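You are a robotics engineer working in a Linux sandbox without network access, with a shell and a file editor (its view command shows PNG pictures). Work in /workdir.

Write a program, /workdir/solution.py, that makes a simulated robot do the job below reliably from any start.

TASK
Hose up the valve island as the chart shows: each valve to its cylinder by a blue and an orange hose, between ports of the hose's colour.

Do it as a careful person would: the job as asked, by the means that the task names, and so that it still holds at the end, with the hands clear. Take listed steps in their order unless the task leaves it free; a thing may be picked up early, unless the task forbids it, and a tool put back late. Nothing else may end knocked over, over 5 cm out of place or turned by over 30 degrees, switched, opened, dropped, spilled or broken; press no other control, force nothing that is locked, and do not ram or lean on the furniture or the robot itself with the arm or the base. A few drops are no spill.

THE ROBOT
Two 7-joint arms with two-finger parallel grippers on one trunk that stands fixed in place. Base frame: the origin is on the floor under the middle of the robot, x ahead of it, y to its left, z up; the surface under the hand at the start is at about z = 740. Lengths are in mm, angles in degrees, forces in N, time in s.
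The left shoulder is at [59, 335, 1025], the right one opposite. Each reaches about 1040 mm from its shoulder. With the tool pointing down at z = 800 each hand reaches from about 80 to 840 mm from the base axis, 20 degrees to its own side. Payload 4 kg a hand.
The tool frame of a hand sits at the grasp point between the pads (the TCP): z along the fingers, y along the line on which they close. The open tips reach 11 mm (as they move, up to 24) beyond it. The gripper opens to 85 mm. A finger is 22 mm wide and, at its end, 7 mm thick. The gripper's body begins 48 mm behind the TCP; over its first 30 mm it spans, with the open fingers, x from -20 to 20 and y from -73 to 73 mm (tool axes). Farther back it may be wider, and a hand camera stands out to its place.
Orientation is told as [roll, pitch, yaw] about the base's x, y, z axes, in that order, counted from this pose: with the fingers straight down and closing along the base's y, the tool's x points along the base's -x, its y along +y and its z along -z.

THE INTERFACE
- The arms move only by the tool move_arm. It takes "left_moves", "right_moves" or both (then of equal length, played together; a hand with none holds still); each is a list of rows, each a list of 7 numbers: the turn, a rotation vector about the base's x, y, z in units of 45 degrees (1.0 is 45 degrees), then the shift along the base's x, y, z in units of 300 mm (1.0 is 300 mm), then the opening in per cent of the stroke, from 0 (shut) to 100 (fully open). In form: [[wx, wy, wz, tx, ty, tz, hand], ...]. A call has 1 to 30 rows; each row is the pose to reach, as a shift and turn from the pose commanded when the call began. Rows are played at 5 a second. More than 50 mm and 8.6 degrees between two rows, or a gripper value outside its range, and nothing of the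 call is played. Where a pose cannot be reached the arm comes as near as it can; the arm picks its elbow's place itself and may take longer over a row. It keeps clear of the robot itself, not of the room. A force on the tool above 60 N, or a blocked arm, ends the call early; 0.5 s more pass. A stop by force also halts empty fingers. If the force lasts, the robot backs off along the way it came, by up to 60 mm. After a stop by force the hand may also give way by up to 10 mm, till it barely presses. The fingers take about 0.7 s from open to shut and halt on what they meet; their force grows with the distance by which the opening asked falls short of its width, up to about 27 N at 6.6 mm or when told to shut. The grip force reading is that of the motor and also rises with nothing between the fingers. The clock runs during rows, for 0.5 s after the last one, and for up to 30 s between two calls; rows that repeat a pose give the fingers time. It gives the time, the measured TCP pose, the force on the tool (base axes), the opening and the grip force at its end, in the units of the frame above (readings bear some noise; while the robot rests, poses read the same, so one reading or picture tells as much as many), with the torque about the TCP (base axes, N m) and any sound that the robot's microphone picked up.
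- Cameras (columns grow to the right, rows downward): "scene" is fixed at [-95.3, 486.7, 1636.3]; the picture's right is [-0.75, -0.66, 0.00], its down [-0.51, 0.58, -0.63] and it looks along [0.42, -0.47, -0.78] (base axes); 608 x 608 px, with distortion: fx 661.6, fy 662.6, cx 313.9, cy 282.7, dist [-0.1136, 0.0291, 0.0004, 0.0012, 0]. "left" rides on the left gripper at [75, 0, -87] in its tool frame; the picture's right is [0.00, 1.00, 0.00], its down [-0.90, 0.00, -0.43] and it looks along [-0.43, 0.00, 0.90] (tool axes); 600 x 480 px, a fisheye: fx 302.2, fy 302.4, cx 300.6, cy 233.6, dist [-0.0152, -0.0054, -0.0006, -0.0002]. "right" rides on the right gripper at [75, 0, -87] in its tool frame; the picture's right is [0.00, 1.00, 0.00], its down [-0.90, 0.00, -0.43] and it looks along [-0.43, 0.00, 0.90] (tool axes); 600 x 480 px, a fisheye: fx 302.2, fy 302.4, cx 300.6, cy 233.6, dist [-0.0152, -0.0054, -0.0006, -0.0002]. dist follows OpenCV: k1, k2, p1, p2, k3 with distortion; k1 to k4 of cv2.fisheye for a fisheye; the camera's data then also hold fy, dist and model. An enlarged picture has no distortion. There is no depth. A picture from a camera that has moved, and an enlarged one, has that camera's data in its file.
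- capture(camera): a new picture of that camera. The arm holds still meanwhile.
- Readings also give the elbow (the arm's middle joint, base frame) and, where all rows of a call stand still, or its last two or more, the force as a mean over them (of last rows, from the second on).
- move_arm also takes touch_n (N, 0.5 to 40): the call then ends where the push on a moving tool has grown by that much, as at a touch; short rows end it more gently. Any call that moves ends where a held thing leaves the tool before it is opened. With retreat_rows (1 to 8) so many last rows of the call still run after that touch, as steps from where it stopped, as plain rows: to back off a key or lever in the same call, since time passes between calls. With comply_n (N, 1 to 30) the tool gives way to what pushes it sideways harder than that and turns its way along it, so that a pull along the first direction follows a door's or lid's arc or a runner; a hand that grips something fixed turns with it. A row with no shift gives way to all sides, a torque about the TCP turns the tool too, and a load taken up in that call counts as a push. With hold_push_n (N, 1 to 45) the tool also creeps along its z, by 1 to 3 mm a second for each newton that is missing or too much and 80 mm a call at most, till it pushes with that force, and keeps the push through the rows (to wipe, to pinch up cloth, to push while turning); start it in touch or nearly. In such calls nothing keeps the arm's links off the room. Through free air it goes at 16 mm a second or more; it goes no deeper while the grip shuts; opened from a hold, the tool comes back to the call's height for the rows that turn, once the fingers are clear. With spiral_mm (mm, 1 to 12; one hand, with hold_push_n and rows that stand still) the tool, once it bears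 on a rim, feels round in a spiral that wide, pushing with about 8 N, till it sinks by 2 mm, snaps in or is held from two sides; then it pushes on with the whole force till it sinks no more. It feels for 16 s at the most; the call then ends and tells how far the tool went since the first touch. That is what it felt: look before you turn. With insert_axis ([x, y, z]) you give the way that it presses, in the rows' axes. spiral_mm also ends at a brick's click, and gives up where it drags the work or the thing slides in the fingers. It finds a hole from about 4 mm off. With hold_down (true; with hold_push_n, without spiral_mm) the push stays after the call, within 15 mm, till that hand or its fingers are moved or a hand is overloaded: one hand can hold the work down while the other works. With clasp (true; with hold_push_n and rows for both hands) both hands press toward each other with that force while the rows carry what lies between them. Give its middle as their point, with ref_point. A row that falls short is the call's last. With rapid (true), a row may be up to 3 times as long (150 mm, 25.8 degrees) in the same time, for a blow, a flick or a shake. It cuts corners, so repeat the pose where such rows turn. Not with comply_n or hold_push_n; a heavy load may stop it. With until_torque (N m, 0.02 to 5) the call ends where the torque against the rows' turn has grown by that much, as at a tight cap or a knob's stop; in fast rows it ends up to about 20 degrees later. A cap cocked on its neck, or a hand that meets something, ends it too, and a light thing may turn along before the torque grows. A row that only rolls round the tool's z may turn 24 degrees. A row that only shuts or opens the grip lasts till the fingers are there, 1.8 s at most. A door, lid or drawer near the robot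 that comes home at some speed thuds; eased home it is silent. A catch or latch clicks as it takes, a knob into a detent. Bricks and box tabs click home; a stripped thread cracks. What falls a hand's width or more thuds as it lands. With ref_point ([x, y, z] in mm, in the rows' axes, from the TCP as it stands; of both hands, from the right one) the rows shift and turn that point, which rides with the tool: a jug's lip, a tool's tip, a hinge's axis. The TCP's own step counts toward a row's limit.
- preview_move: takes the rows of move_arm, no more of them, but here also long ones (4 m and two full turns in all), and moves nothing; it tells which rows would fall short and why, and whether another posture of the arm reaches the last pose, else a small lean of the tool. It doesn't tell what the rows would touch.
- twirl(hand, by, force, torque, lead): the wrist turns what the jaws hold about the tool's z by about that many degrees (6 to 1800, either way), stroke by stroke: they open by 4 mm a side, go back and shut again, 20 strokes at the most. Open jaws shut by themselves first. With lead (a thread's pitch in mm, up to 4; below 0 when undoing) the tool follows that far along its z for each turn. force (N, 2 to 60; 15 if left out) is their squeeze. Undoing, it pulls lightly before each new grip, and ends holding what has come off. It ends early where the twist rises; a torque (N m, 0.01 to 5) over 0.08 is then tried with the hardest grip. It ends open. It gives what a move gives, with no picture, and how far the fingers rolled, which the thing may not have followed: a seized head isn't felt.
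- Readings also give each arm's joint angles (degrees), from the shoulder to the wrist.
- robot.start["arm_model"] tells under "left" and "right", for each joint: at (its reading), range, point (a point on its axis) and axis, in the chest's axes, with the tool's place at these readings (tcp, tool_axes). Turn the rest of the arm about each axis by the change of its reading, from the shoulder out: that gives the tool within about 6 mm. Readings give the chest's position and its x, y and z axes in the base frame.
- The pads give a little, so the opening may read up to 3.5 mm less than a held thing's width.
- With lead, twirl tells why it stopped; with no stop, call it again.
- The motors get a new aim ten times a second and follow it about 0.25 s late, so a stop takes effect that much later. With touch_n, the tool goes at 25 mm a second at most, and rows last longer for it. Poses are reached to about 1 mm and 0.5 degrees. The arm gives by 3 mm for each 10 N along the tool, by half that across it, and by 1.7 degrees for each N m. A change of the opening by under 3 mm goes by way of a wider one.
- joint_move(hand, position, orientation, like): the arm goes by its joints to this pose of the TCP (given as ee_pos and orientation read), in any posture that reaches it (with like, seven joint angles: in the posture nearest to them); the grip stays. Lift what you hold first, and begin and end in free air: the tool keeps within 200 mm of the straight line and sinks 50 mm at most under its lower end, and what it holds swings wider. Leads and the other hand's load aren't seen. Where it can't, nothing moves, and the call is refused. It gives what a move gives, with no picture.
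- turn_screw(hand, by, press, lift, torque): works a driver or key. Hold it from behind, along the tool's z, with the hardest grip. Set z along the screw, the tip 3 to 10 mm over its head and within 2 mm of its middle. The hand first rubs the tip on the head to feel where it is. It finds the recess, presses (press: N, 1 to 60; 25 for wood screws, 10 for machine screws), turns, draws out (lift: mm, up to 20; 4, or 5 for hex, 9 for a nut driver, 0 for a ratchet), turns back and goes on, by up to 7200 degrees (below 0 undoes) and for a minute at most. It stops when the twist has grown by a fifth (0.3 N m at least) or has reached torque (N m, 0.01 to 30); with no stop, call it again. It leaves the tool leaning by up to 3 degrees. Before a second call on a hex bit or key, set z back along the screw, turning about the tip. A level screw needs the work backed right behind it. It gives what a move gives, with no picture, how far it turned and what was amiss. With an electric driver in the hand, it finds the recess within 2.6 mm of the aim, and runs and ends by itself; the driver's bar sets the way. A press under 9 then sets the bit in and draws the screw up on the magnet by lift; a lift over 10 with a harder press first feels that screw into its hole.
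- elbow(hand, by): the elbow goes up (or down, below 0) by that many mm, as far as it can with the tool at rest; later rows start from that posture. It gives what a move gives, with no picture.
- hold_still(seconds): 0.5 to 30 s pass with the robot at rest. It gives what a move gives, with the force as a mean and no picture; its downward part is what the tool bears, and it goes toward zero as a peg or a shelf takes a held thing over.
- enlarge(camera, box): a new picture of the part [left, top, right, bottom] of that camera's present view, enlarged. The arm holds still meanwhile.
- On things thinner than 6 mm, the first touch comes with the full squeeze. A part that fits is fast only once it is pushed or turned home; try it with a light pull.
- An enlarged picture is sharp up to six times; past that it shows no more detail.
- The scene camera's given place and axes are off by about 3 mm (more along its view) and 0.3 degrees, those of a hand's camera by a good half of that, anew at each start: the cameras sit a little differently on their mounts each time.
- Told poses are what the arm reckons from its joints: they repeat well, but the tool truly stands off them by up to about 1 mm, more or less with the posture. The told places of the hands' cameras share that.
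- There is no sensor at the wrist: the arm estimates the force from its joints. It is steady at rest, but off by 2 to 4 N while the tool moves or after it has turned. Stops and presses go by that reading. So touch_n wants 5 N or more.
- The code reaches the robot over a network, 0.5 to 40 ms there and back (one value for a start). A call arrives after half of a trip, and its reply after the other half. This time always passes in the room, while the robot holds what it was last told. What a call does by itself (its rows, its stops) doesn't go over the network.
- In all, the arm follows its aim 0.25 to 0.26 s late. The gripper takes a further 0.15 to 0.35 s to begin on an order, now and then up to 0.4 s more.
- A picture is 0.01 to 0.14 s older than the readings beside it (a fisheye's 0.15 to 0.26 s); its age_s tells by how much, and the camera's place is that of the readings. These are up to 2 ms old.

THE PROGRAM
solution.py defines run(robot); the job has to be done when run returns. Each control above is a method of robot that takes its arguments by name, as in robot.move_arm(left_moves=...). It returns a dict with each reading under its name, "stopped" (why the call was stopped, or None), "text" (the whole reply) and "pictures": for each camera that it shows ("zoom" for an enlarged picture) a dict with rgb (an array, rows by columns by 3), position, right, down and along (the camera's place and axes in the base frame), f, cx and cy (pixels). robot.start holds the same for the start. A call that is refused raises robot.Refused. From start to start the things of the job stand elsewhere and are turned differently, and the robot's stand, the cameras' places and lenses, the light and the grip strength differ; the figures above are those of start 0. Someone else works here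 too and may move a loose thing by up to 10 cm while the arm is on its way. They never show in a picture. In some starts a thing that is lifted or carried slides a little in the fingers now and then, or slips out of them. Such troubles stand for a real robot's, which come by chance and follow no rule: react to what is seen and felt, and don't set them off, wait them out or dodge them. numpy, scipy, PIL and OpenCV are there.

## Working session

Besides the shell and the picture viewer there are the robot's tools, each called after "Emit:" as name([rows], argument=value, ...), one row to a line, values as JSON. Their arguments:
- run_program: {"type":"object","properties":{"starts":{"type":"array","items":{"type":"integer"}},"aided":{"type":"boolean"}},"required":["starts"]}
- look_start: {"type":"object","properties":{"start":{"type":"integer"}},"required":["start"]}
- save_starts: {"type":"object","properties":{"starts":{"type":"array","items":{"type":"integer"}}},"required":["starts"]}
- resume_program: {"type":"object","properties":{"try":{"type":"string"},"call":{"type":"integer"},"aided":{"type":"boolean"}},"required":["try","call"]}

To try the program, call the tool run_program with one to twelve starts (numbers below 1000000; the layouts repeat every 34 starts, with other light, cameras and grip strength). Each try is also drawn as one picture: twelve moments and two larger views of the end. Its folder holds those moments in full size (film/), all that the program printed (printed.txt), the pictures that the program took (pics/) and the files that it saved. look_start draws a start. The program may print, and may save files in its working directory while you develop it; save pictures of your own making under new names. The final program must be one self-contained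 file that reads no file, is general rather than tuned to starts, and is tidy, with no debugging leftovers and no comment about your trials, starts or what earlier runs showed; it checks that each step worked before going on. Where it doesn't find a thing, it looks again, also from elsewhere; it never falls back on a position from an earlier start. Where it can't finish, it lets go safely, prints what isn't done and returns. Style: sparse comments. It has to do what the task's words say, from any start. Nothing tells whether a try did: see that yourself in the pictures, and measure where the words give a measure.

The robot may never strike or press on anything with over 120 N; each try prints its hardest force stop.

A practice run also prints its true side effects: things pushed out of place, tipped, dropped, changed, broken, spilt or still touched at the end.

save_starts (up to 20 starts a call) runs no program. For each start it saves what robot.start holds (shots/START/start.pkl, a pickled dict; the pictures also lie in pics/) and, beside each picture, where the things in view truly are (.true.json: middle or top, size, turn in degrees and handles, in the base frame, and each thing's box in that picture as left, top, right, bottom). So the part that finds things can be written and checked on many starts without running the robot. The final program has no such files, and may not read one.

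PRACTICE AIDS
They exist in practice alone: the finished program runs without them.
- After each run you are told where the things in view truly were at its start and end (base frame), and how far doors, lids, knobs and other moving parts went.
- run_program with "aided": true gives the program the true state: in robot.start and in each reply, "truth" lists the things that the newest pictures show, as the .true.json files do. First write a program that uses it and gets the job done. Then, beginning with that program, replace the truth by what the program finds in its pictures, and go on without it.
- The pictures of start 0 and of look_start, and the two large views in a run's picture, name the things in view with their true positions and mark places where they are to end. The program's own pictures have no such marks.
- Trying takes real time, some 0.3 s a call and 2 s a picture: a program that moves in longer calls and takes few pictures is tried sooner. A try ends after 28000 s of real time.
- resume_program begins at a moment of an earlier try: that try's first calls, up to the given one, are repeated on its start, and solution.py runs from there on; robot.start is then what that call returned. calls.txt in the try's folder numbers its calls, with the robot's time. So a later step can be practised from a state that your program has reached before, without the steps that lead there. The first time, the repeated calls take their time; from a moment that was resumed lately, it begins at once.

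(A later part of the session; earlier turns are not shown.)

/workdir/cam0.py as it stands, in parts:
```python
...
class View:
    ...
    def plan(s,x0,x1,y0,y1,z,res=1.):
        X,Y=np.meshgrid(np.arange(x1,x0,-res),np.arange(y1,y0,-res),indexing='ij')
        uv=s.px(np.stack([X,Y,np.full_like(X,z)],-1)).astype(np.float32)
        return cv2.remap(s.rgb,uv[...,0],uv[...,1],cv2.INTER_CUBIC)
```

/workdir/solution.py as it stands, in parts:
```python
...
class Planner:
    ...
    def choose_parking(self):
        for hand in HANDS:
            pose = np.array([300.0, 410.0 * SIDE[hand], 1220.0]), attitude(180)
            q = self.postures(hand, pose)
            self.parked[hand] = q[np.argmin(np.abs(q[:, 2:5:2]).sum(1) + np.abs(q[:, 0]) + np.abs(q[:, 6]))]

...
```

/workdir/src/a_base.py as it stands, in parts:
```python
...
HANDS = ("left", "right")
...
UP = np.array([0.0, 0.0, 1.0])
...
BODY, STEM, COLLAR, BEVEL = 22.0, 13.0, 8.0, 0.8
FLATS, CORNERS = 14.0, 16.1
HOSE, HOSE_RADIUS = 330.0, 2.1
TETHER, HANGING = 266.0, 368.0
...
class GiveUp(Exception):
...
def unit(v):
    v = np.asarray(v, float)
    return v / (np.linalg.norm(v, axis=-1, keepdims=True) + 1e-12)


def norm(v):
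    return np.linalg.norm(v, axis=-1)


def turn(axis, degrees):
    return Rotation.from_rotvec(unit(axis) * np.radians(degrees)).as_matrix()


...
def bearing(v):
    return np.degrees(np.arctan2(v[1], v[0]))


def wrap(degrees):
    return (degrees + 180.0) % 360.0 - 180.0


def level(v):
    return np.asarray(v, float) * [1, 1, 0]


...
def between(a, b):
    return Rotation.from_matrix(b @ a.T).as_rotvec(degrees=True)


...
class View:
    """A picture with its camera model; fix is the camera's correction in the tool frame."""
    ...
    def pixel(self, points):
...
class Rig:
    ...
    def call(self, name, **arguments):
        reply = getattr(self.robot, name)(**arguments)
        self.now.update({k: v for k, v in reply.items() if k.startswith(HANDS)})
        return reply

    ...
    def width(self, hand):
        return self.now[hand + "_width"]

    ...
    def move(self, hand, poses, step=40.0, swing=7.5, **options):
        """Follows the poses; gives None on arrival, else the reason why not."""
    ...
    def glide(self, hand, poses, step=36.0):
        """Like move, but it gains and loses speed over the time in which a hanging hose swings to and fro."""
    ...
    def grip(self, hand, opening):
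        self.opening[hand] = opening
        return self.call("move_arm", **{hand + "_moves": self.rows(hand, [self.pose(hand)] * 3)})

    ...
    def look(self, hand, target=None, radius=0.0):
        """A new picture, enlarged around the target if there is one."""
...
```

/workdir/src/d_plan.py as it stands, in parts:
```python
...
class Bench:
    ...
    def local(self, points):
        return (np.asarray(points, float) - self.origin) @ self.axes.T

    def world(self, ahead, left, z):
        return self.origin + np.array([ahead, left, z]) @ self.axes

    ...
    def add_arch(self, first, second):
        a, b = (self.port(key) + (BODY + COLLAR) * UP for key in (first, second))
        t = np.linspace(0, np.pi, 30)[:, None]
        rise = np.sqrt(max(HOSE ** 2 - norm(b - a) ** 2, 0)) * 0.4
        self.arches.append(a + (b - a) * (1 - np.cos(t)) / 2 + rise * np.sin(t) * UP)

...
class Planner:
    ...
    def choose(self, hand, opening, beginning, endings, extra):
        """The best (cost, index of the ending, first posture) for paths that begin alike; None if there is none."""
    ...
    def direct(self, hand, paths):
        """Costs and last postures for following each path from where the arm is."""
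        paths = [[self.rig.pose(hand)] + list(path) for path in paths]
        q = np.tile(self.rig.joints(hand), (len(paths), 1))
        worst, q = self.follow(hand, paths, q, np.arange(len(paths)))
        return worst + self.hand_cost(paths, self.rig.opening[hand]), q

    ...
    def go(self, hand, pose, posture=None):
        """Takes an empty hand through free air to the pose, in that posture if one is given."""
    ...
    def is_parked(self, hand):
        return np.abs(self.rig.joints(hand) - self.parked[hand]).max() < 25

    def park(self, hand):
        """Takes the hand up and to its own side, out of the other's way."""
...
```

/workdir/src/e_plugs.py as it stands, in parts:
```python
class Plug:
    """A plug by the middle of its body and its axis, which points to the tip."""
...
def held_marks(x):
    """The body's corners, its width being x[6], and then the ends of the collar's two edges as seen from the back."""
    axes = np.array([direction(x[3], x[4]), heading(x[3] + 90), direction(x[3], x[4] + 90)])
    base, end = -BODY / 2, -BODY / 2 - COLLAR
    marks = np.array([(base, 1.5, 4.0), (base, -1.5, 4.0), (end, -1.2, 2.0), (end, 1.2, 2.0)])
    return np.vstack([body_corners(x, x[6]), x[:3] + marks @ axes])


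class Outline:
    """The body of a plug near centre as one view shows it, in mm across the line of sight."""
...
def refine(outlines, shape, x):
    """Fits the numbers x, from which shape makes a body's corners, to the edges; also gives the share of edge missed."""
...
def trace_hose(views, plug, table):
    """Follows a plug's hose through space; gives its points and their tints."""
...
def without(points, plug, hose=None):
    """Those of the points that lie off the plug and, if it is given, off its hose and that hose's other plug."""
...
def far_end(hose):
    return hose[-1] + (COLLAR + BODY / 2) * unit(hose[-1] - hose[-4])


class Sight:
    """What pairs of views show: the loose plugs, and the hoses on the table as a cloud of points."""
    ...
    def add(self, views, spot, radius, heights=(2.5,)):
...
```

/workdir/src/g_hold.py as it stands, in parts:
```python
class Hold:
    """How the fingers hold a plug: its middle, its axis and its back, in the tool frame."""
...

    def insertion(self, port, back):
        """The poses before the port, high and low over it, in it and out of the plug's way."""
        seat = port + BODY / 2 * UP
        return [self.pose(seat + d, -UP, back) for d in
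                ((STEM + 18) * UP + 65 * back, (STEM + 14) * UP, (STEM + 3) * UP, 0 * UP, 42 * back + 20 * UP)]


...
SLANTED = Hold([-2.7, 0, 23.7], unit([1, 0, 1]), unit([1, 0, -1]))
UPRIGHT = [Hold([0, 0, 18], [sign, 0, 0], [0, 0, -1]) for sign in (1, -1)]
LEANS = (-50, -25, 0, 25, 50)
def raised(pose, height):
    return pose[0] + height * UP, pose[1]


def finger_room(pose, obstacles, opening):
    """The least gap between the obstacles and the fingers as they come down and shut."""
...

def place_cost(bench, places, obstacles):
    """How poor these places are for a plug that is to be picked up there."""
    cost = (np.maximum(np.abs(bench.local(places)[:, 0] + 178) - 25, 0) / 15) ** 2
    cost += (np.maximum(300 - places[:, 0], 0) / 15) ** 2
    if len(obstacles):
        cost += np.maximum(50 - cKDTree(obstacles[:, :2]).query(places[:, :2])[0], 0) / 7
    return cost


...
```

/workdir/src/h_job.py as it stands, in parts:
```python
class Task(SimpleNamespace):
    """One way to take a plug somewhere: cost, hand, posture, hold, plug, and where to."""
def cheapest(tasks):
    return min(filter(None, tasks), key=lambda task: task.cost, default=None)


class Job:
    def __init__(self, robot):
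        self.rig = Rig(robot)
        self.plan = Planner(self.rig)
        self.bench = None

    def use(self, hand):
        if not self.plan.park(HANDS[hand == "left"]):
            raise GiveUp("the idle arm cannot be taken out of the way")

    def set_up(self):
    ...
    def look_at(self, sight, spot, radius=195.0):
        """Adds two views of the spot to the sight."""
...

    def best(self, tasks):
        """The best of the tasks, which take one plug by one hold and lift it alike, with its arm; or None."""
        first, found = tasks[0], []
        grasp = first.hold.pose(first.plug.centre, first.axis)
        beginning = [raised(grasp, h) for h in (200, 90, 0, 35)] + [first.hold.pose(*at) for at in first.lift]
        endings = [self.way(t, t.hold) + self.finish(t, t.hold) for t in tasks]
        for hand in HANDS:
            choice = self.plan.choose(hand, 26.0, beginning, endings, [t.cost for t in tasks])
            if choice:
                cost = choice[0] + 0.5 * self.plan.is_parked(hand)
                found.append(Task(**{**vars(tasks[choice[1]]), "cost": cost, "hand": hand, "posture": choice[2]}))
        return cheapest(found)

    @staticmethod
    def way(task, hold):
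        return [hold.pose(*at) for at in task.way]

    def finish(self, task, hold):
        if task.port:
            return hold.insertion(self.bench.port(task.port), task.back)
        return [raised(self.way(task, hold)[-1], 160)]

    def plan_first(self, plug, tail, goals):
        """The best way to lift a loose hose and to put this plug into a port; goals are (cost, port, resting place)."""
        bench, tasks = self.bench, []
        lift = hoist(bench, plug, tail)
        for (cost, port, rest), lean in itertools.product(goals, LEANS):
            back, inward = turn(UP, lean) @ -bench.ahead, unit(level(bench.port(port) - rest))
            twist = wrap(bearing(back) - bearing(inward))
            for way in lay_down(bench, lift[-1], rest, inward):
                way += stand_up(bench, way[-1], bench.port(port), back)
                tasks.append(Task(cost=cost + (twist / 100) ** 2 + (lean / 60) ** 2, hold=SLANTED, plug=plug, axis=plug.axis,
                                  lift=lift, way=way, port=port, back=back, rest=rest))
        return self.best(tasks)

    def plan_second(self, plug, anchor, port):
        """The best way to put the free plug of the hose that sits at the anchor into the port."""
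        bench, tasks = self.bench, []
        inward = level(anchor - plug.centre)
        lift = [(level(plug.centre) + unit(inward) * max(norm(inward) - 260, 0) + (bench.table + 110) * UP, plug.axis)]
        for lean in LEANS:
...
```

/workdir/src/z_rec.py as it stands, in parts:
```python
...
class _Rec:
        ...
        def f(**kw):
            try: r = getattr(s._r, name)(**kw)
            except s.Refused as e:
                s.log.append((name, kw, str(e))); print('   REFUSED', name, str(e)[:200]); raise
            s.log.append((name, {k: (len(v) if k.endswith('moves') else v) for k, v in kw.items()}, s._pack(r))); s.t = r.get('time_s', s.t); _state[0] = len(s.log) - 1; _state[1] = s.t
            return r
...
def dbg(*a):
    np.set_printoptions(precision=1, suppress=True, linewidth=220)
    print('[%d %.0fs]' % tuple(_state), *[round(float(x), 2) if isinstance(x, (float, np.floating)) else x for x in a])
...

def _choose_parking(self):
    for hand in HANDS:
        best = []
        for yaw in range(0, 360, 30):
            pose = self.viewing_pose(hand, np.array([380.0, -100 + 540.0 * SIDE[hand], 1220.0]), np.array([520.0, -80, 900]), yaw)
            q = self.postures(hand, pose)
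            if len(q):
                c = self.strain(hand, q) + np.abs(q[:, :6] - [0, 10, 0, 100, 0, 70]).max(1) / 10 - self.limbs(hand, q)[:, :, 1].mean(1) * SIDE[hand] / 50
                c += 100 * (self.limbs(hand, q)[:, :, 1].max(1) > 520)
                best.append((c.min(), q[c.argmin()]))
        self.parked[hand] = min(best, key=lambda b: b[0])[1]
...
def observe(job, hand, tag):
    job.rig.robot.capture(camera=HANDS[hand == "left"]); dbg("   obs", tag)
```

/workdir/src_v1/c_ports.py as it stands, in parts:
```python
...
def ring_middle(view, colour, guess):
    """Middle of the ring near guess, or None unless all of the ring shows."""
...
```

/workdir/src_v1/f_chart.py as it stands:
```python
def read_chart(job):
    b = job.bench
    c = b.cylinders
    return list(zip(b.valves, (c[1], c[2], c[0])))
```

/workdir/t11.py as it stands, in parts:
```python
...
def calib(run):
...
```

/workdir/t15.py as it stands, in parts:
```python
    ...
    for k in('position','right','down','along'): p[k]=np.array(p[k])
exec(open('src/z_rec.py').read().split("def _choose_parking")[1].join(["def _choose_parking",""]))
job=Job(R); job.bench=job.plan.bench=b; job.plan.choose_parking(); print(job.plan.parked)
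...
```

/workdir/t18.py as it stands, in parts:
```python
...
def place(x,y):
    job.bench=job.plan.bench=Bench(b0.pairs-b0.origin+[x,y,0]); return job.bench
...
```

```bash
cd /workdir && python3 - <<'E'
import re
s=open('src/g_hold.py').read()
i=s.index('def place_cost')
s=s[:i]+'''def place_cost(bench, places, clutter):
    """How poor these places are for a plug that is to be picked up there."""
    cost = (np.maximum(np.abs(bench.local(places)[:, 0] + 178) - 30, 0) / 15) ** 2
    if len(clutter):
        cost += np.maximum(55 - cKDTree(clutter[:, :2]).query(places[:, :2])[0], 0) / 6
    return cost


def best_apart(costs, places, count, apart):
    chosen = []
    for i in np.argsort(costs):
        if len(chosen) < count and all(norm(places[i] - places[j]) > apart for j in chosen):
            chosen.append(i)
    return chosen


def hoist(bench, plug, tail):
    """Legs of (middle, axis) for a plug to peel its hose off the table, till the other end hangs free."""
    ahead, left, _ = bench.local(tail + 60 * unit(plug.centre - tail))
    top, start = bench.world(np.clip(ahead, -200, -130), left, 0), level(plug.centre)
    axis = unit(level(plug.axis) + 1e-3 * bench.left)
    path = [(start + t * (top - start) + (bench.table + h * HANGING) * UP, axis)
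            for t, h in ((0.16, 0.47), (0.52, 0.76), (1, 0.87), (1, 1))]
    return [path[:-1], path[-1:]]


def lay_down(bench, start, rest, inward):
    """Ways, turning either way round, for a plug to lower its hanging hose so that the other end comes to lie at rest."""
    over, touching, *laying = [(rest + s * inward + (bench.table + h) * UP, inward)
                               for s, h in ((20, HANGING), (25, 328), (100, 305), (170, 280))]
    swing = wrap(bearing(inward) - bearing(start[1]))
    swings = [swing] + [swing - 360 * np.sign(swing)] * int(abs(swing) > 125)
    return [[[((start[0] + over[0]) / 2, turn(UP, a / 2) @ start[1]), over], [touching], laying] for a in swings]


def stand_up(bench, start, port, back):
    """The (middle, axis, back) of a plug as it turns upright on its way to the front of a port."""
    first, last = (Hold(np.zeros(3), *axes).axes.T for axes in ((start[1], unit(UP - start[1][2] * start[1])), (-UP, back)))
    half = Rotation.from_rotvec(between(first, last) / 2, degrees=True).as_matrix() @ first
    end = level(port) + 85 * back + (bench.table + 150) * UP
    return [((start[0] + end) / 2, half[:, 0], half[:, 2]), (end, -UP, back)]
'''
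s=s.replace('''    def insertion(self''','''    def path(self, legs):
        return [self.pose(*at) for leg in legs for at in leg]

    def insertion(self''')
open('src/g_hold.py','w').write(s)

s=open('src/h_job.py').read()
a=s.index('    def best(self, tasks)')
s=s[:a]+'''    def best(self, tasks):
        """The best of the tasks, which take one plug by one hold and lift it alike, with its arm; or None."""
        first, found = tasks[0], []
        hold = first.hold
        beginning = [raised(hold.pose(first.plug.centre, first.axis), h) for h in (200, 90, 0, 35)] + hold.path(first.lift)
        endings = [hold.path(t.way) + (hold.insertion(self.bench.port(t.port), t.back) if t.port
                                       else [raised(hold.path(t.way)[-1], 160)]) for t in tasks]
        for hand in HANDS:
            choice = self.plan.choose(hand, 26.0, beginning, endings, [t.cost for t in tasks])
            if choice:
                cost = choice[0] + 0.5 * self.plan.is_parked(hand)
                found.append(Task(**{**vars(tasks[choice[1]]), "cost": cost, "hand": hand, "posture": choice[2]}))
        return cheapest(found)

    def plan_first(self, plug, tail, goals):
        """The best way to lift a loose hose and to put this plug into a port; goals are (cost, port, resting place)."""
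        bench, tasks = self.bench, []
        lift = hoist(bench, plug, tail)
        for (cost, port, rest), lean in itertools.product(goals, LEANS):
            back, inward = turn(UP, lean) @ -bench.ahead, unit(level(bench.port(port) - rest))
            twist = wrap(bearing(back) - bearing(inward))
            for way in lay_down(bench, lift[-1][-1], rest, inward):
                way = way + [stand_up(bench, way[-1][-1], bench.port(port), back)]
                tasks.append(Task(cost=cost + (twist / 100) ** 2 + (lean / 60) ** 2, hold=SLANTED, plug=plug, axis=plug.axis,
                                  lift=lift, way=way, port=port, back=back, rest=rest))
        return self.best(tasks)

    def plan_second(self, plug, anchor, port):
        """The best way to put the free plug of the hose that sits at the anchor into the port."""
        bench, tasks = self.bench, []
        inward = level(anchor - plug.centre)
        lift = level(plug.centre) + unit(inward) * max(norm(inward) - 260, 0) + (bench.table + 110) * UP, plug.axis
        for lean in LEANS:
            back = turn(UP, lean) @ -bench.ahead
            twist = wrap(bearing(back) - bearing(plug.axis))
            tasks.append(Task(cost=(twist / 70) ** 2 + (lean / 60) ** 2, hold=SLANTED, plug=plug, axis=plug.axis, lift=[[lift]],
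                              way=[stand_up(bench, lift, bench.port(port), back)], port=port, back=back))
        return self.best(tasks)

    def landings(self, first, second):
        """Places for the free plug of a hose that sits in the first port, and the costs of taking it on to the second."""
        bench, anchor = self.bench, self.bench.port(first)
        if (first, second) not in self.known_landings:
            ways = np.array([turn(UP, a) @ -bench.ahead for a in range(-66, 67, 6)])
            places, costs = level(anchor) + TETHER * ways, np.full(len(ways), 15.0)
            for i in np.flatnonzero(place_cost(bench, places, []) < 20):
                plug = Plug(first[1], places[i] + (bench.table + FLATS / 2) * UP, ways[i])
                task = self.plan_second(plug, anchor, second)
                costs[i] = min(task.cost if task else np.inf, 15.0)
            detour = np.degrees(np.arccos(ways @ unit(bench.port(second) - anchor)))
            self.known_landings[first, second] = places, ndimage.gaussian_filter1d(costs, 0.8) + (detour / 90) ** 2
            dbg("  landings", first, costs)
        return self.known_landings[first, second]

    def plan_shift(self, plug, pivot, places, costs):
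        """The best way to lay the plug down at one of the places, with its hose toward the pivot."""
        bench, here = self.bench, level(plug.centre)
        costs = costs + norm(places - here) / 150 + 5 * (norm(places - here) < 30)
        axis, height = unit(level(plug.axis) + 1e-3 * bench.left), max(bench.table + 85, plug.centre[2] + 45)
        ways = []
        for i in best_apart(costs, places, 5, 35):
            middle, end = (here + places[i]) / 2, unit(level(places[i] - pivot))
            middle += min(-130 - bench.local(middle)[0], 0) * bench.ahead
            ways.append((costs[i], places[i], [[(middle + height * UP, unit(axis + end)), (places[i] + (bench.table + 85) * UP, end)],
                                               [(places[i] + (bench.table + FLATS / 2 + 0.5) * UP, end)]]))
        return cheapest(self.best([Task(cost=cost, hold=hold, plug=plug, axis=axis, lift=[[(here + height * UP, axis)]], way=way,
                                        port=None, rest=rest) for cost, rest, way in ways]) for hold in UPRIGHT)

    def look_closely(self, task):
        """From over the plug, two views across it; gives the sight and the plug as it lies now."""
        rig, plug, views, slanted = self.rig, task.plug, [], task.hold is SLANTED
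        p, r = raised(task.hold.pose(plug.centre, task.axis), 90 if slanted else 130)
        for shift in (-28, 28):
            if rig.move(task.hand, [(p + shift * r[:, 1], r)]):
                return None, None
            views.append(rig.look(task.hand, plug.centre, 65))
        sight = Sight(self.bench).add(views, plug.centre, 62, (2.5, 14.0) if slanted else (2.5,))
        same = [q for q in sight.plugs if q.colour == plug.colour and norm(q.centre - plug.centre) < 15]
        return sight, next((q for q in same if not slanted or q.axis @ plug.axis > 0.9), None)

    def grasp(self, task):
        """Shuts the fingers on the task's plug and lifts it; gives the pose in which it was taken, or None."""
        rig, hand, hold, slanted = self.rig, task.hand, task.hold, task.hold is SLANTED
        self.use(hand)
        rig.opening[hand] = 85.0
        if not self.plan.go(hand, raised(hold.pose(task.plug.centre, task.axis), 200), task.posture):
            return dbg("cannot go")
        sight, plug = self.look_closely(task)
        if plug is None:
            return dbg("not there")
        pose, obstacles = hold.pose(plug.centre, plug.axis if slanted else task.axis), sight.obstacles(plug)
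        ways = list(itertools.product((0.0,) if slanted else (0.0, 4.0), (32.0, 27.0, 22.0)))
        rooms = [finger_room(raised(pose, up), obstacles, opening) for up, opening in ways]
        dbg("close", plug.resting, plug.dbg_raw[2:], plug.centre - task.plug.centre, np.array(rooms))
        if slanted and max(rooms) < -0.5:
            return dbg("no room")
        up, rig.opening[hand] = ways[int(np.argmax(np.minimum(rooms, 0.4)))]
        stop = rig.move(hand, [raised(pose, 16)]) or rig.move(hand, [raised(pose, up)], step=4, touch_n=8)
        taken = rig.pose(hand)
        if stop:
            dbg("descent", stop, taken[0] - pose[0])
        if taken[0][2] - pose[0][2] < (3 if slanted else 6):
            rig.grip(hand, 0.0)
            if 12.5 < rig.width(hand) < (17.0 if slanted else 23.0) and rig.move(hand, [raised(taken, 30)], step=15) is None:
                return taken
        dbg("bad grip", rig.width(hand))
        self.let_go(hand, taken)
        return None

    def holds(self, hand):
        return self.rig.opening[hand] == 0 and self.rig.width(hand) > 9

    def let_go(self, hand, pose):
        """Lowers what the hand holds to the pose, opens and rises."""
        rig = self.rig
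        if self.holds(hand):
            rig.move(hand, [raised(pose, 1)], step=10, touch_n=8)
        rig.grip(hand, 27.0)
        if rig.pose(hand)[0][2] < self.bench.top:
            rig.move(hand, [raised(rig.pose(hand), 60)])
        self.withdraw(hand)

    def withdraw(self, hand):
        """Takes the open hand up and toward the robot, away from the hoses."""
        rig, bench = self.rig, self.bench
        p, r = rig.pose(hand)
        upright = Rotation.align_vectors([-UP], [r[:, 2]])[0].as_matrix() @ r
        ahead, left, _ = bench.local(p)
        ways = [[(bench.world(min(ahead, v), left - r[:, 2] @ bench.left * 40, p[2] + 50), r),
                 (bench.world(min(ahead, v), left, max(bench.table + 260, p[2])), turned)]
                for v in (-90, -60, -30, 100) for turned in (upright, r)]
        costs, _ = self.plan.direct(hand, ways)
        stop = rig.move(hand, ways[int(np.argmin(costs + 0.3 * np.arange(len(ways))))])
        if stop or not np.isfinite(costs.min()):
            dbg("withdraw", stop, costs)

    def carry(self, hand, legs, passed):
        """Takes the held plug along the legs and notes the poses passed; tells whether it got to the end."""
        for leg in legs:
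            stop = self.rig.glide(hand, leg)
            if stop or not self.holds(hand):
                dbg("CARRY STOP", stop, self.rig.width(hand), self.bench.local(self.rig.pose(hand)[0]))
                return False
            passed += leg
        return True

    def put_back(self, hand, passed):
        """Takes the plug back along the poses passed, to where it was picked up."""
        if self.holds(hand):
            self.rig.move(hand, passed[:0:-1], step=25, swing=6)
        self.let_go(hand, passed[0])

    def shift(self, task):
        """Lays the task's plug down at its new place."""
        dbg("SHIFT", task.hand, self.bench.local(task.plug.centre), self.bench.local(task.rest), task.cost)
        taken = self.grasp(task)
        if taken is None:
            return
        *legs, (down,) = [task.hold.path([leg]) for leg in task.lift + task.way]
        passed = [taken, raised(taken, 30)]
        if self.carry(task.hand, legs + [[raised(down, 15)]], passed):
            self.let_go(task.hand, down)
        else:
            self.put_back(task.hand, passed)

    def in_hand(self, hand, colour):
        """The hold as the hand's camera shows it, or None if the plug is gone or sits badly; and that view."""
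        p, r = self.rig.pose(hand)
        centre, axes = p + r @ SLANTED.centre, SLANTED.axes @ r.T
        view = self.rig.look(hand, centre + 12 * axes[0], 42)
        outline = Outline(view, colour, centre)
        if not outline.found or not self.holds(hand):
            return dbg("in hand: nothing"), view
        x = [*(axes @ (outline.middle - centre)), 0, 0, 0, CORNERS]
        free, misfit = refine([outline], lambda x: centre + held_marks(x) @ axes, x)
        x, rigid = refine([outline], lambda x: centre + held_marks(np.insert(x, 4, 0)) @ axes, np.delete(free, 4))
        dbg("in hand", x, rigid, "free", free[[0, 2, 4]], misfit, self.rig.width(hand))
        if min(misfit, rigid) > 0.4 or x[5] > 16.8:
            return dbg("BAD HOLD"), view
        return Hold(SLANTED.centre + x[:3] @ SLANTED.axes, SLANTED.axis, SLANTED.back), view

    def press(self, hand, seated, spiral):
        """Presses the plug into the port under it; tells whether it latched."""
        rig = self.rig
        rows = rig.rows(hand, [rig.pose(hand)] * 5)
        reply = rig.call("move_arm", **{hand + "_moves": rows}, hold_push_n=20, spiral_mm=spiral, insert_axis=[0, 0, -1])
        home, push = rig.pose(hand), rig.now[hand + "_wrist_force"][2]
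        dbg("pressed", home[0] - seated[0], "snap" in reply["text"], rig.width(hand), str(reply["stopped"])[-100:-50], push)
        if "snap" not in reply["text"] and home[0][2] - seated[0][2] > 1.5:
            return False
        for _ in range(5):
            rig.move(hand, [raised(rig.pose(hand), 2.0)])
            rise, pull = rig.pose(hand)[0][2] - home[0][2], -rig.now[hand + "_wrist_force"][2]
            if pull > 8 or rise > 3:
                break
        dbg("pull", rise, pull)
        return pull > 8 and rise < 3

    def seat(self, task):
        """From over the task's port, puts the held plug in and lets go of it; tells whether it latched."""
        rig, hand = self.rig, task.hand
        for spiral in (5, 8, 8):
            hold, view = self.in_hand(hand, task.plug.colour)
            if hold is None:
                return False
            port, side = self.bench.port(task.port), np.cross(UP, task.back)
            ring = ring_middle(view, task.plug.colour, port)
            dbg("ring", None if ring is None else np.array([(ring - port) @ task.back, (ring - port) @ side]))
            if ring is not None:
                port = port + np.clip((ring - port) @ side, -3, 3) * side
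            _, high, low, seated, away = hold.insertion(port, task.back)
            if rig.move(hand, [high, low], step=8) is None and self.press(hand, seated, spiral):
                self.bench.filled.add(task.port)
                rig.move(hand, [raised(rig.pose(hand), -2)])
                rig.grip(hand, 27.0)
                rig.move(hand, [away], step=15)
                self.withdraw(hand)
                return True
            rig.move(hand, [raised(rig.pose(hand), high[0][2] - rig.pose(hand)[0][2])], step=8)
        return False

    def plug_in(self, task):
        """Does the task; tells whether the plug then sits in its port."""
        hand, taken = task.hand, self.grasp(task)
        if taken is None:
            return False
        passed, hold = [taken, raised(taken, 30)], self.in_hand(hand, task.plug.colour)[0]
        if hold:
            front, high = hold.insertion(self.bench.port(task.port), task.back)[:2]
            legs = [hold.path([leg]) for leg in task.lift + task.way] + [[front, high]]
            if self.carry(hand, legs, passed) and self.seat(task):
                observe(self, "done")
                return True
        self.put_back(hand, passed)
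        observe(self, "failed")
        return False

    def survey(self, colour, count):
        """Looks over the table until it has seen so many loose plugs of the colour."""
        sight, side = Sight(self.bench), 1 if colour == "blue" else -1
        spots = [(-115, 430), (-115, 145), (-115, -145), (-115, -430), (130, 400), (130, 0), (130, -400)]
        for k, (ahead, left) in enumerate(spots):
            self.look_at(sight, self.bench.world(ahead, left * side - 40, 0))
            if sum(p.colour == colour for p in sight.plugs) >= count and k >= (1 if self.bench.filled else 3):
                break
        return sight

    def first_end(self, ports, count):
        """Puts one plug of a loose hose into one of the two ports; gives the task that did."""
        bench, colour, failed = self.bench, ports[0][1], []
        for _ in range(8):
            sight, options = self.survey(colour, count), []
            for plug in (p for p in sight.plugs if p.colour == colour):
                hose, goals = trace_hose(sight.views, plug, bench.table)[0], []
                room = finger_room(SLANTED.pose(plug.centre, plug.axis), sight.obstacles(plug), 24)
                cost = max(4 - room, 0) * 2 + 12 * sum(norm(plug.centre - p) < 15 for p in failed) + 8 * (not plug.resting)
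                for first, second in (ports, ports[::-1]):
                    places, costs = self.landings(first, second)
                    costs = costs + place_cost(bench, places, without(bench.clutter, plug, hose))
                    goals += [(cost + costs[i], first, places[i]) for i in best_apart(costs, places, 2, 60)]
                options.append((min(goal[0] for goal in goals), plug, hose, goals))
            task = None
            for least, plug, hose, goals in sorted(options, key=lambda option: option[0]):
                if task is None or task.cost > least + 3:
                    new = self.plan_first(plug, far_end(hose), goals)
                    dbg("  cand", bench.local(plug.centre), least, new and new.cost)
                    task = cheapest([task, new])
            if not options:
                raise GiveUp(f"no loose {colour} hose was found")
            if task and task.cost < 40:
                dbg("LEAD", task.hand, task.port, bench.local(task.plug.centre), "rest", bench.local(task.rest), "back", bearing(task.back), task.cost)
                if self.plug_in(task):
                    bench.clutter = without(bench.clutter, task.plug, next(o[2] for o in options if o[1] is task.plug))
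                    return task
            else:
                places = np.array([bench.world(v, u, 0) for v in (-150, -180, -210) for u in range(-480, 481, 30)])
                task = cheapest(self.plan_shift(plug, hose[len(hose) // 2], places,
                                                place_cost(bench, places, without(bench.clutter, plug, hose)))
                                for _, plug, hose, _ in options)
                if task is None:
                    raise GiveUp(f"no loose {colour} hose lies within reach")
                self.shift(task)
            failed.append(task.plug.centre)
        raise GiveUp(f"no {colour} plug could be put in")

    def find_free_end(self, anchor, colour, expected):
        """The loose plug whose hose leads to the anchor, and that hose."""
        bench, sight = self.bench, Sight(self.bench)
        top = anchor + (BODY + COLLAR) * UP
        around = [anchor + v * bench.ahead + u * bench.left for v in (-170, 70) for u in (-140, 140)]
        for spot in [expected + 0.3 * (anchor - expected)] + sorted(around, key=lambda p: norm(p - expected)):
            self.look_at(sight, spot)
            found = []
            for plug in sight.plugs:
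                if plug.colour == colour and norm(plug.tail - top) < HOSE:
                    hose, tint = trace_hose(sight.views, plug, bench.table)
                    found.append((norm(hose[-12:] - top).min(), plug, hose))
                    dbg("  cand", bench.local(plug.centre), plug.axis, plug.resting, norm(level(plug.centre - top)), found[-1][0], tint.mean(), hose[:, 2].max(),
                        "off", norm(level(plug.centre - expected)))
            miss, plug, hose = min(found, key=lambda f: f[0], default=(np.inf, None, None))
            if miss < 90:
                return plug, hose
        raise GiveUp(f"the free end of a {colour} hose was not found")

    def second_end(self, first, port, expected):
        """Puts the free plug of the hose that sits in the first port into the other one."""
        bench, anchor, failed = self.bench, self.bench.port(first), []
        for _ in range(8):
            plug, hose = self.find_free_end(anchor, port[1], expected)
            bench.clutter = without(bench.clutter, plug, hose)
            failures = sum(norm(plug.centre - p) < 15 for p in failed)
            task = failures % 2 == 0 and self.plan_second(plug, anchor, port)
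            if task and task.cost < 20:
                dbg("TRAIL", task.hand, task.port, "back", bearing(task.back), task.cost)
                expected = plug.centre
                if self.plug_in(task):
                    return
            else:
                places, costs = self.landings(first, port)
                task = self.plan_shift(plug, anchor, places, costs + place_cost(bench, places, bench.clutter))
                if task is None:
                    raise GiveUp(f"a loose {port[1]} plug lies out of reach")
                self.shift(task)
                expected = task.rest
            failed.append(plug.centre)
        raise GiveUp(f"a loose {port[1]} plug could not be put in")

    def work(self):
        self.set_up()
        chart = read_chart(self)
        links = sorted(chart, key=lambda link: (link[0] != self.bench.valves[1], -abs(link[0] - link[1])))
        for colour in ("blue", "orange"):
            for k, link in enumerate(links):
                task = self.first_end([(index, colour) for index in link], 2 * (len(links) - k))
                port = sum(link) - task.port[0], colour
                self.second_end(task.port, port, task.rest)
                self.bench.add_arch(task.port, port)
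        dbg("ALL DONE")


def run(robot):
    job = Job(robot)
    try:
        job.work()
    except GiveUp as reason:
        print("Not done:", reason)
    for hand in HANDS:
        job.plan.park(hand)
'''
s=s.replace("        self.bench = None\n","        self.bench, self.known_landings = None, {}\n",1)
open('src/h_job.py','w').write(s)

s=open('src/z_rec.py').read()
s=s[:s.index('def _choose_parking')]+'''def observe(job, tag):
    job.rig.robot.enlarge(camera="scene", box=[100, 100, 500, 500]); dbg("   obs", tag)
'''
open('src/z_rec.py','w').write(s)
E
sh build.sh; cat t15.py; python3 -c "
from t11 import *
L,b,V=calib('013_start12'); v=View(L[0][2]['pictures']['scene']); print(v.pixel(np.array([b.world(-200,0,740),b.world(50,200,800),b.world(50,-250,800)])))"
```

```text
1491 solution.py
# offline planning on a recorded survey
from t11 import *
import sys,time
run=sys.argv[1]; L,b,V=calib(run)
class R: start=L[0][2]; Refused=Exception
for p in R.start['pictures'].values():
    for k in('position','right','down','along'): p[k]=np.array(p[k])
exec(open('src/z_rec.py').read().split("def _choose_parking")[1].join(["def _choose_parking",""]))
job=Job(R); job.bench=job.plan.bench=b; job.plan.choose_parking(); print(job.plan.parked)
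S=Sight(b); S.add([V[20],V[22]],b.world(-115,380,740),190); S.add([V[24],V[26]],b.world(-115,90,740),190)
job.survey=lambda c,n:S
job.plug_in=lambda t:True
for link in ((2,5),(3,0),(1,4)):
    t=time.time(); job.first_end('blue',link,6); print(time.time()-t)
for h in HANDS: print(job.plan.swing_is_clear(h,job.rig.joints(h),job.plan.parked[h]), job.plan.limbs(h,job.plan.parked[h][None])[0][[3,7,11]])
[[321.27 332.63]
 [230.94 222.34]
 [426.18 217.3 ]]
```

```bash
cd /workdir && wc -l solution.py && cat > t20.py <<'E'
# offline planning on a recorded survey
from t11 import *
import sys,time
run=sys.argv[1]; L,b,V=calib(run)
class R: start=L[0][2]; Refused=Exception
for p in R.start['pictures'].values():
    for k in('position','right','down','along'): p[k]=np.array(p[k])
job=Job(R); job.bench=job.plan.bench=b; job.plan.choose_parking(); print(job.plan.parked)
ids=[i for i in V if i>18][:4]
S=Sight(b); S.add([V[ids[0]],V[ids[1]]],b.world(-115,380,740),190); S.add([V[ids[2]],V[ids[3]]],b.world(-115,90,740),190)
job.survey=lambda c,n:S
job.plug_in=lambda t:True
for col in ('blue',):
  for link in ((2,5),(3,0),(1,4)):
    t=time.time(); job.first_end([(i,col) for i in link],6); print(time.time()-t)
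for link in ((2,5),(3,0),(1,4)):
    P=[(i,'orange') for i in link]; job.landings(*P); job.landings(*P[::-1])
E
python3 t20.py 013_start12; python3 t20.py 013_start0
```

```text
1491 solution.py
{'left': array([  1.76,  -7.53,  16.51,  81.11,   2.22, 106.1 ,  15.22]), 'right': array([  1.78,  -7.55,  16.48,  81.11,   2.22, 106.12,  15.18])}
  landings (2, 'blue') [15.   15.    0.62  0.56  0.46  0.41  0.37  0.5   0.53  0.57  0.63  0.71  0.82  1.47  1.64  1.83  2.06  2.32  1.81 15.   15.   15.   15.  ]
  landings (5, 'blue') [15.   15.   15.   15.    0.4   0.35  0.32  0.3   0.29  0.32  0.43  0.63  1.76  2.37  1.95  1.85  1.69  1.83  2.    1.66  1.6   1.6  15.  ]
  cand [-185.92  506.86  746.99] 1.053174240760113 4.840030755759736
  cand [-39.86 464.56 746.99] 1.053174240760113 5.451941848348982
  cand [-192.39   54.8   746.99] 1.053174240760113 11.189485504637924
  cand [-76.52 101.4  746.99] 1.053174240760113 None
LEAD right (2, 'blue') [-185.92  506.86  746.99] rest [-175.2  -156.37    0.  ] back 130.07870564465117 4.840030755759736
12.4214506149292
  landings (3, 'blue') [15.   15.   15.   15.    0.45  0.39  0.35  0.27  0.2   0.15  0.12  0.12  0.35  1.16  2.13  2.25  2.39  2.26  2.05 15.   15.   15.   15.  ]
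  landings (0, 'blue') [15.    1.96  1.52  1.34  1.2   1.18  0.94  1.41  0.76  0.79  0.26  0.12  0.12  0.15  0.2   0.27  0.34  0.37  0.42  0.5  15.   15.   15.  ]
  cand [-192.39   54.8   746.99] 0.7927359713781057 7.005785856791248
  cand [-185.92  506.86  746.99] 2.2357489409197404 4.17739198953626
LEAD right (0, 'blue') [-185.92  506.86  746.99] rest [-157.72    6.85    0.  ] back 155.07870564462618 4.17739198953626
13.353958129882812
  landings (1, 'blue') [15.   15.   15.    0.55  0.48  0.42  0.38  0.36  0.34  0.35  0.37  0.42  0.36  0.43  0.54  0.67  0.82  0.98  1.19 15.   15.   15.   15.  ]
  landings (4, 'blue') [15.   15.   15.   15.    0.41  0.36  0.33  0.26  0.19  0.14  0.12  0.14  0.57  1.4   2.5   2.31  2.13  1.94  2.01 15.   15.   15.   15.  ]
  cand [-192.39   54.8   746.99] 1.8983840730370771 8.447210856988171
  cand [-185.92  506.86  746.99] 2.7060907407342514 6.233628226756489
  cand [-39.86 464.56 746.99] 2.7060907407342514 6.075798107467469
  cand [-76.52 101.4  746.99] 2.7060907407342514 None
LEAD right (4, 'blue') [-39.86 464.56 746.99] rest [-213.01 -222.13    0.  ] back 130.07870564465117 6.075798107467469
10.543273210525513
  landings (2, 'orange') [1.06 1.01 0.97 0.95 0.94 0.95 0.97 1.   1.05 1.13 1.17 0.51 0.62 0.77 0.94 1.13 1.34 1.58 1.84 2.04 2.02 2.   2.02]
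  landings (5, 'orange') [0.72 0.62 0.53 0.46 0.4  0.36 0.32 0.3  0.3  0.3  0.35 0.42 0.72 1.58 1.84 1.83 1.64 1.81 1.72 1.6  1.59 1.6  1.62]
  landings (3, 'orange') [0.81 0.7  0.6  0.52 0.45 0.39 0.35 0.27 0.21 0.16 0.13 0.11 0.11 0.15 0.42 1.15 1.39 1.52 1.66 1.82 1.65 1.66 2.14]
  landings (0, 'orange') [1.24 1.28 0.96 0.95 0.97 1.   1.03 0.98 0.23 0.15 0.12 0.11 0.33 0.64 0.76 0.92 0.39 1.25 0.48 1.53 1.54 1.54 1.54]
  landings (1, 'orange') [1.03 1.   0.97 0.95 0.74 0.57 0.44 0.37 0.35 0.35 0.32 0.42 0.48 0.58 1.14 1.55 1.9  2.14 2.22 2.05 2.03 2.03 2.1 ]
  landings (4, 'orange') [0.76 0.65 0.56 0.47 0.41 0.37 0.34 0.32 0.32 0.18 0.11 0.1  0.12 0.17 0.76 1.32 1.57 1.72 1.72 1.62 1.54 1.61 1.63]
calibration 0.04362776813973931 [0.22 0.14 0.1 ] [4 5 7 8 8 8 8 8 6 7 5 5]
{'left': array([ -7.23,  -7.08,   9.29,  80.96,   1.19, 106.03,  16.79]), 'right': array([  1.78,  -7.59,  16.55,  81.19,   2.24, 106.06,  15.23])}Traceback (most recent call last):
  File "/workdir/t20.py", line 15, in <module>
    t=time.time(); job.first_end([(i,col) for i in link],6); print(time.time()-t)
                   ~~~~~~~~~~~~~^^^^^^^^^^^^^^^^^^^^^^^^^^^
  File "<string>", line 1381, in first_end
t11.GiveUp: no loose blue hose was found
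```

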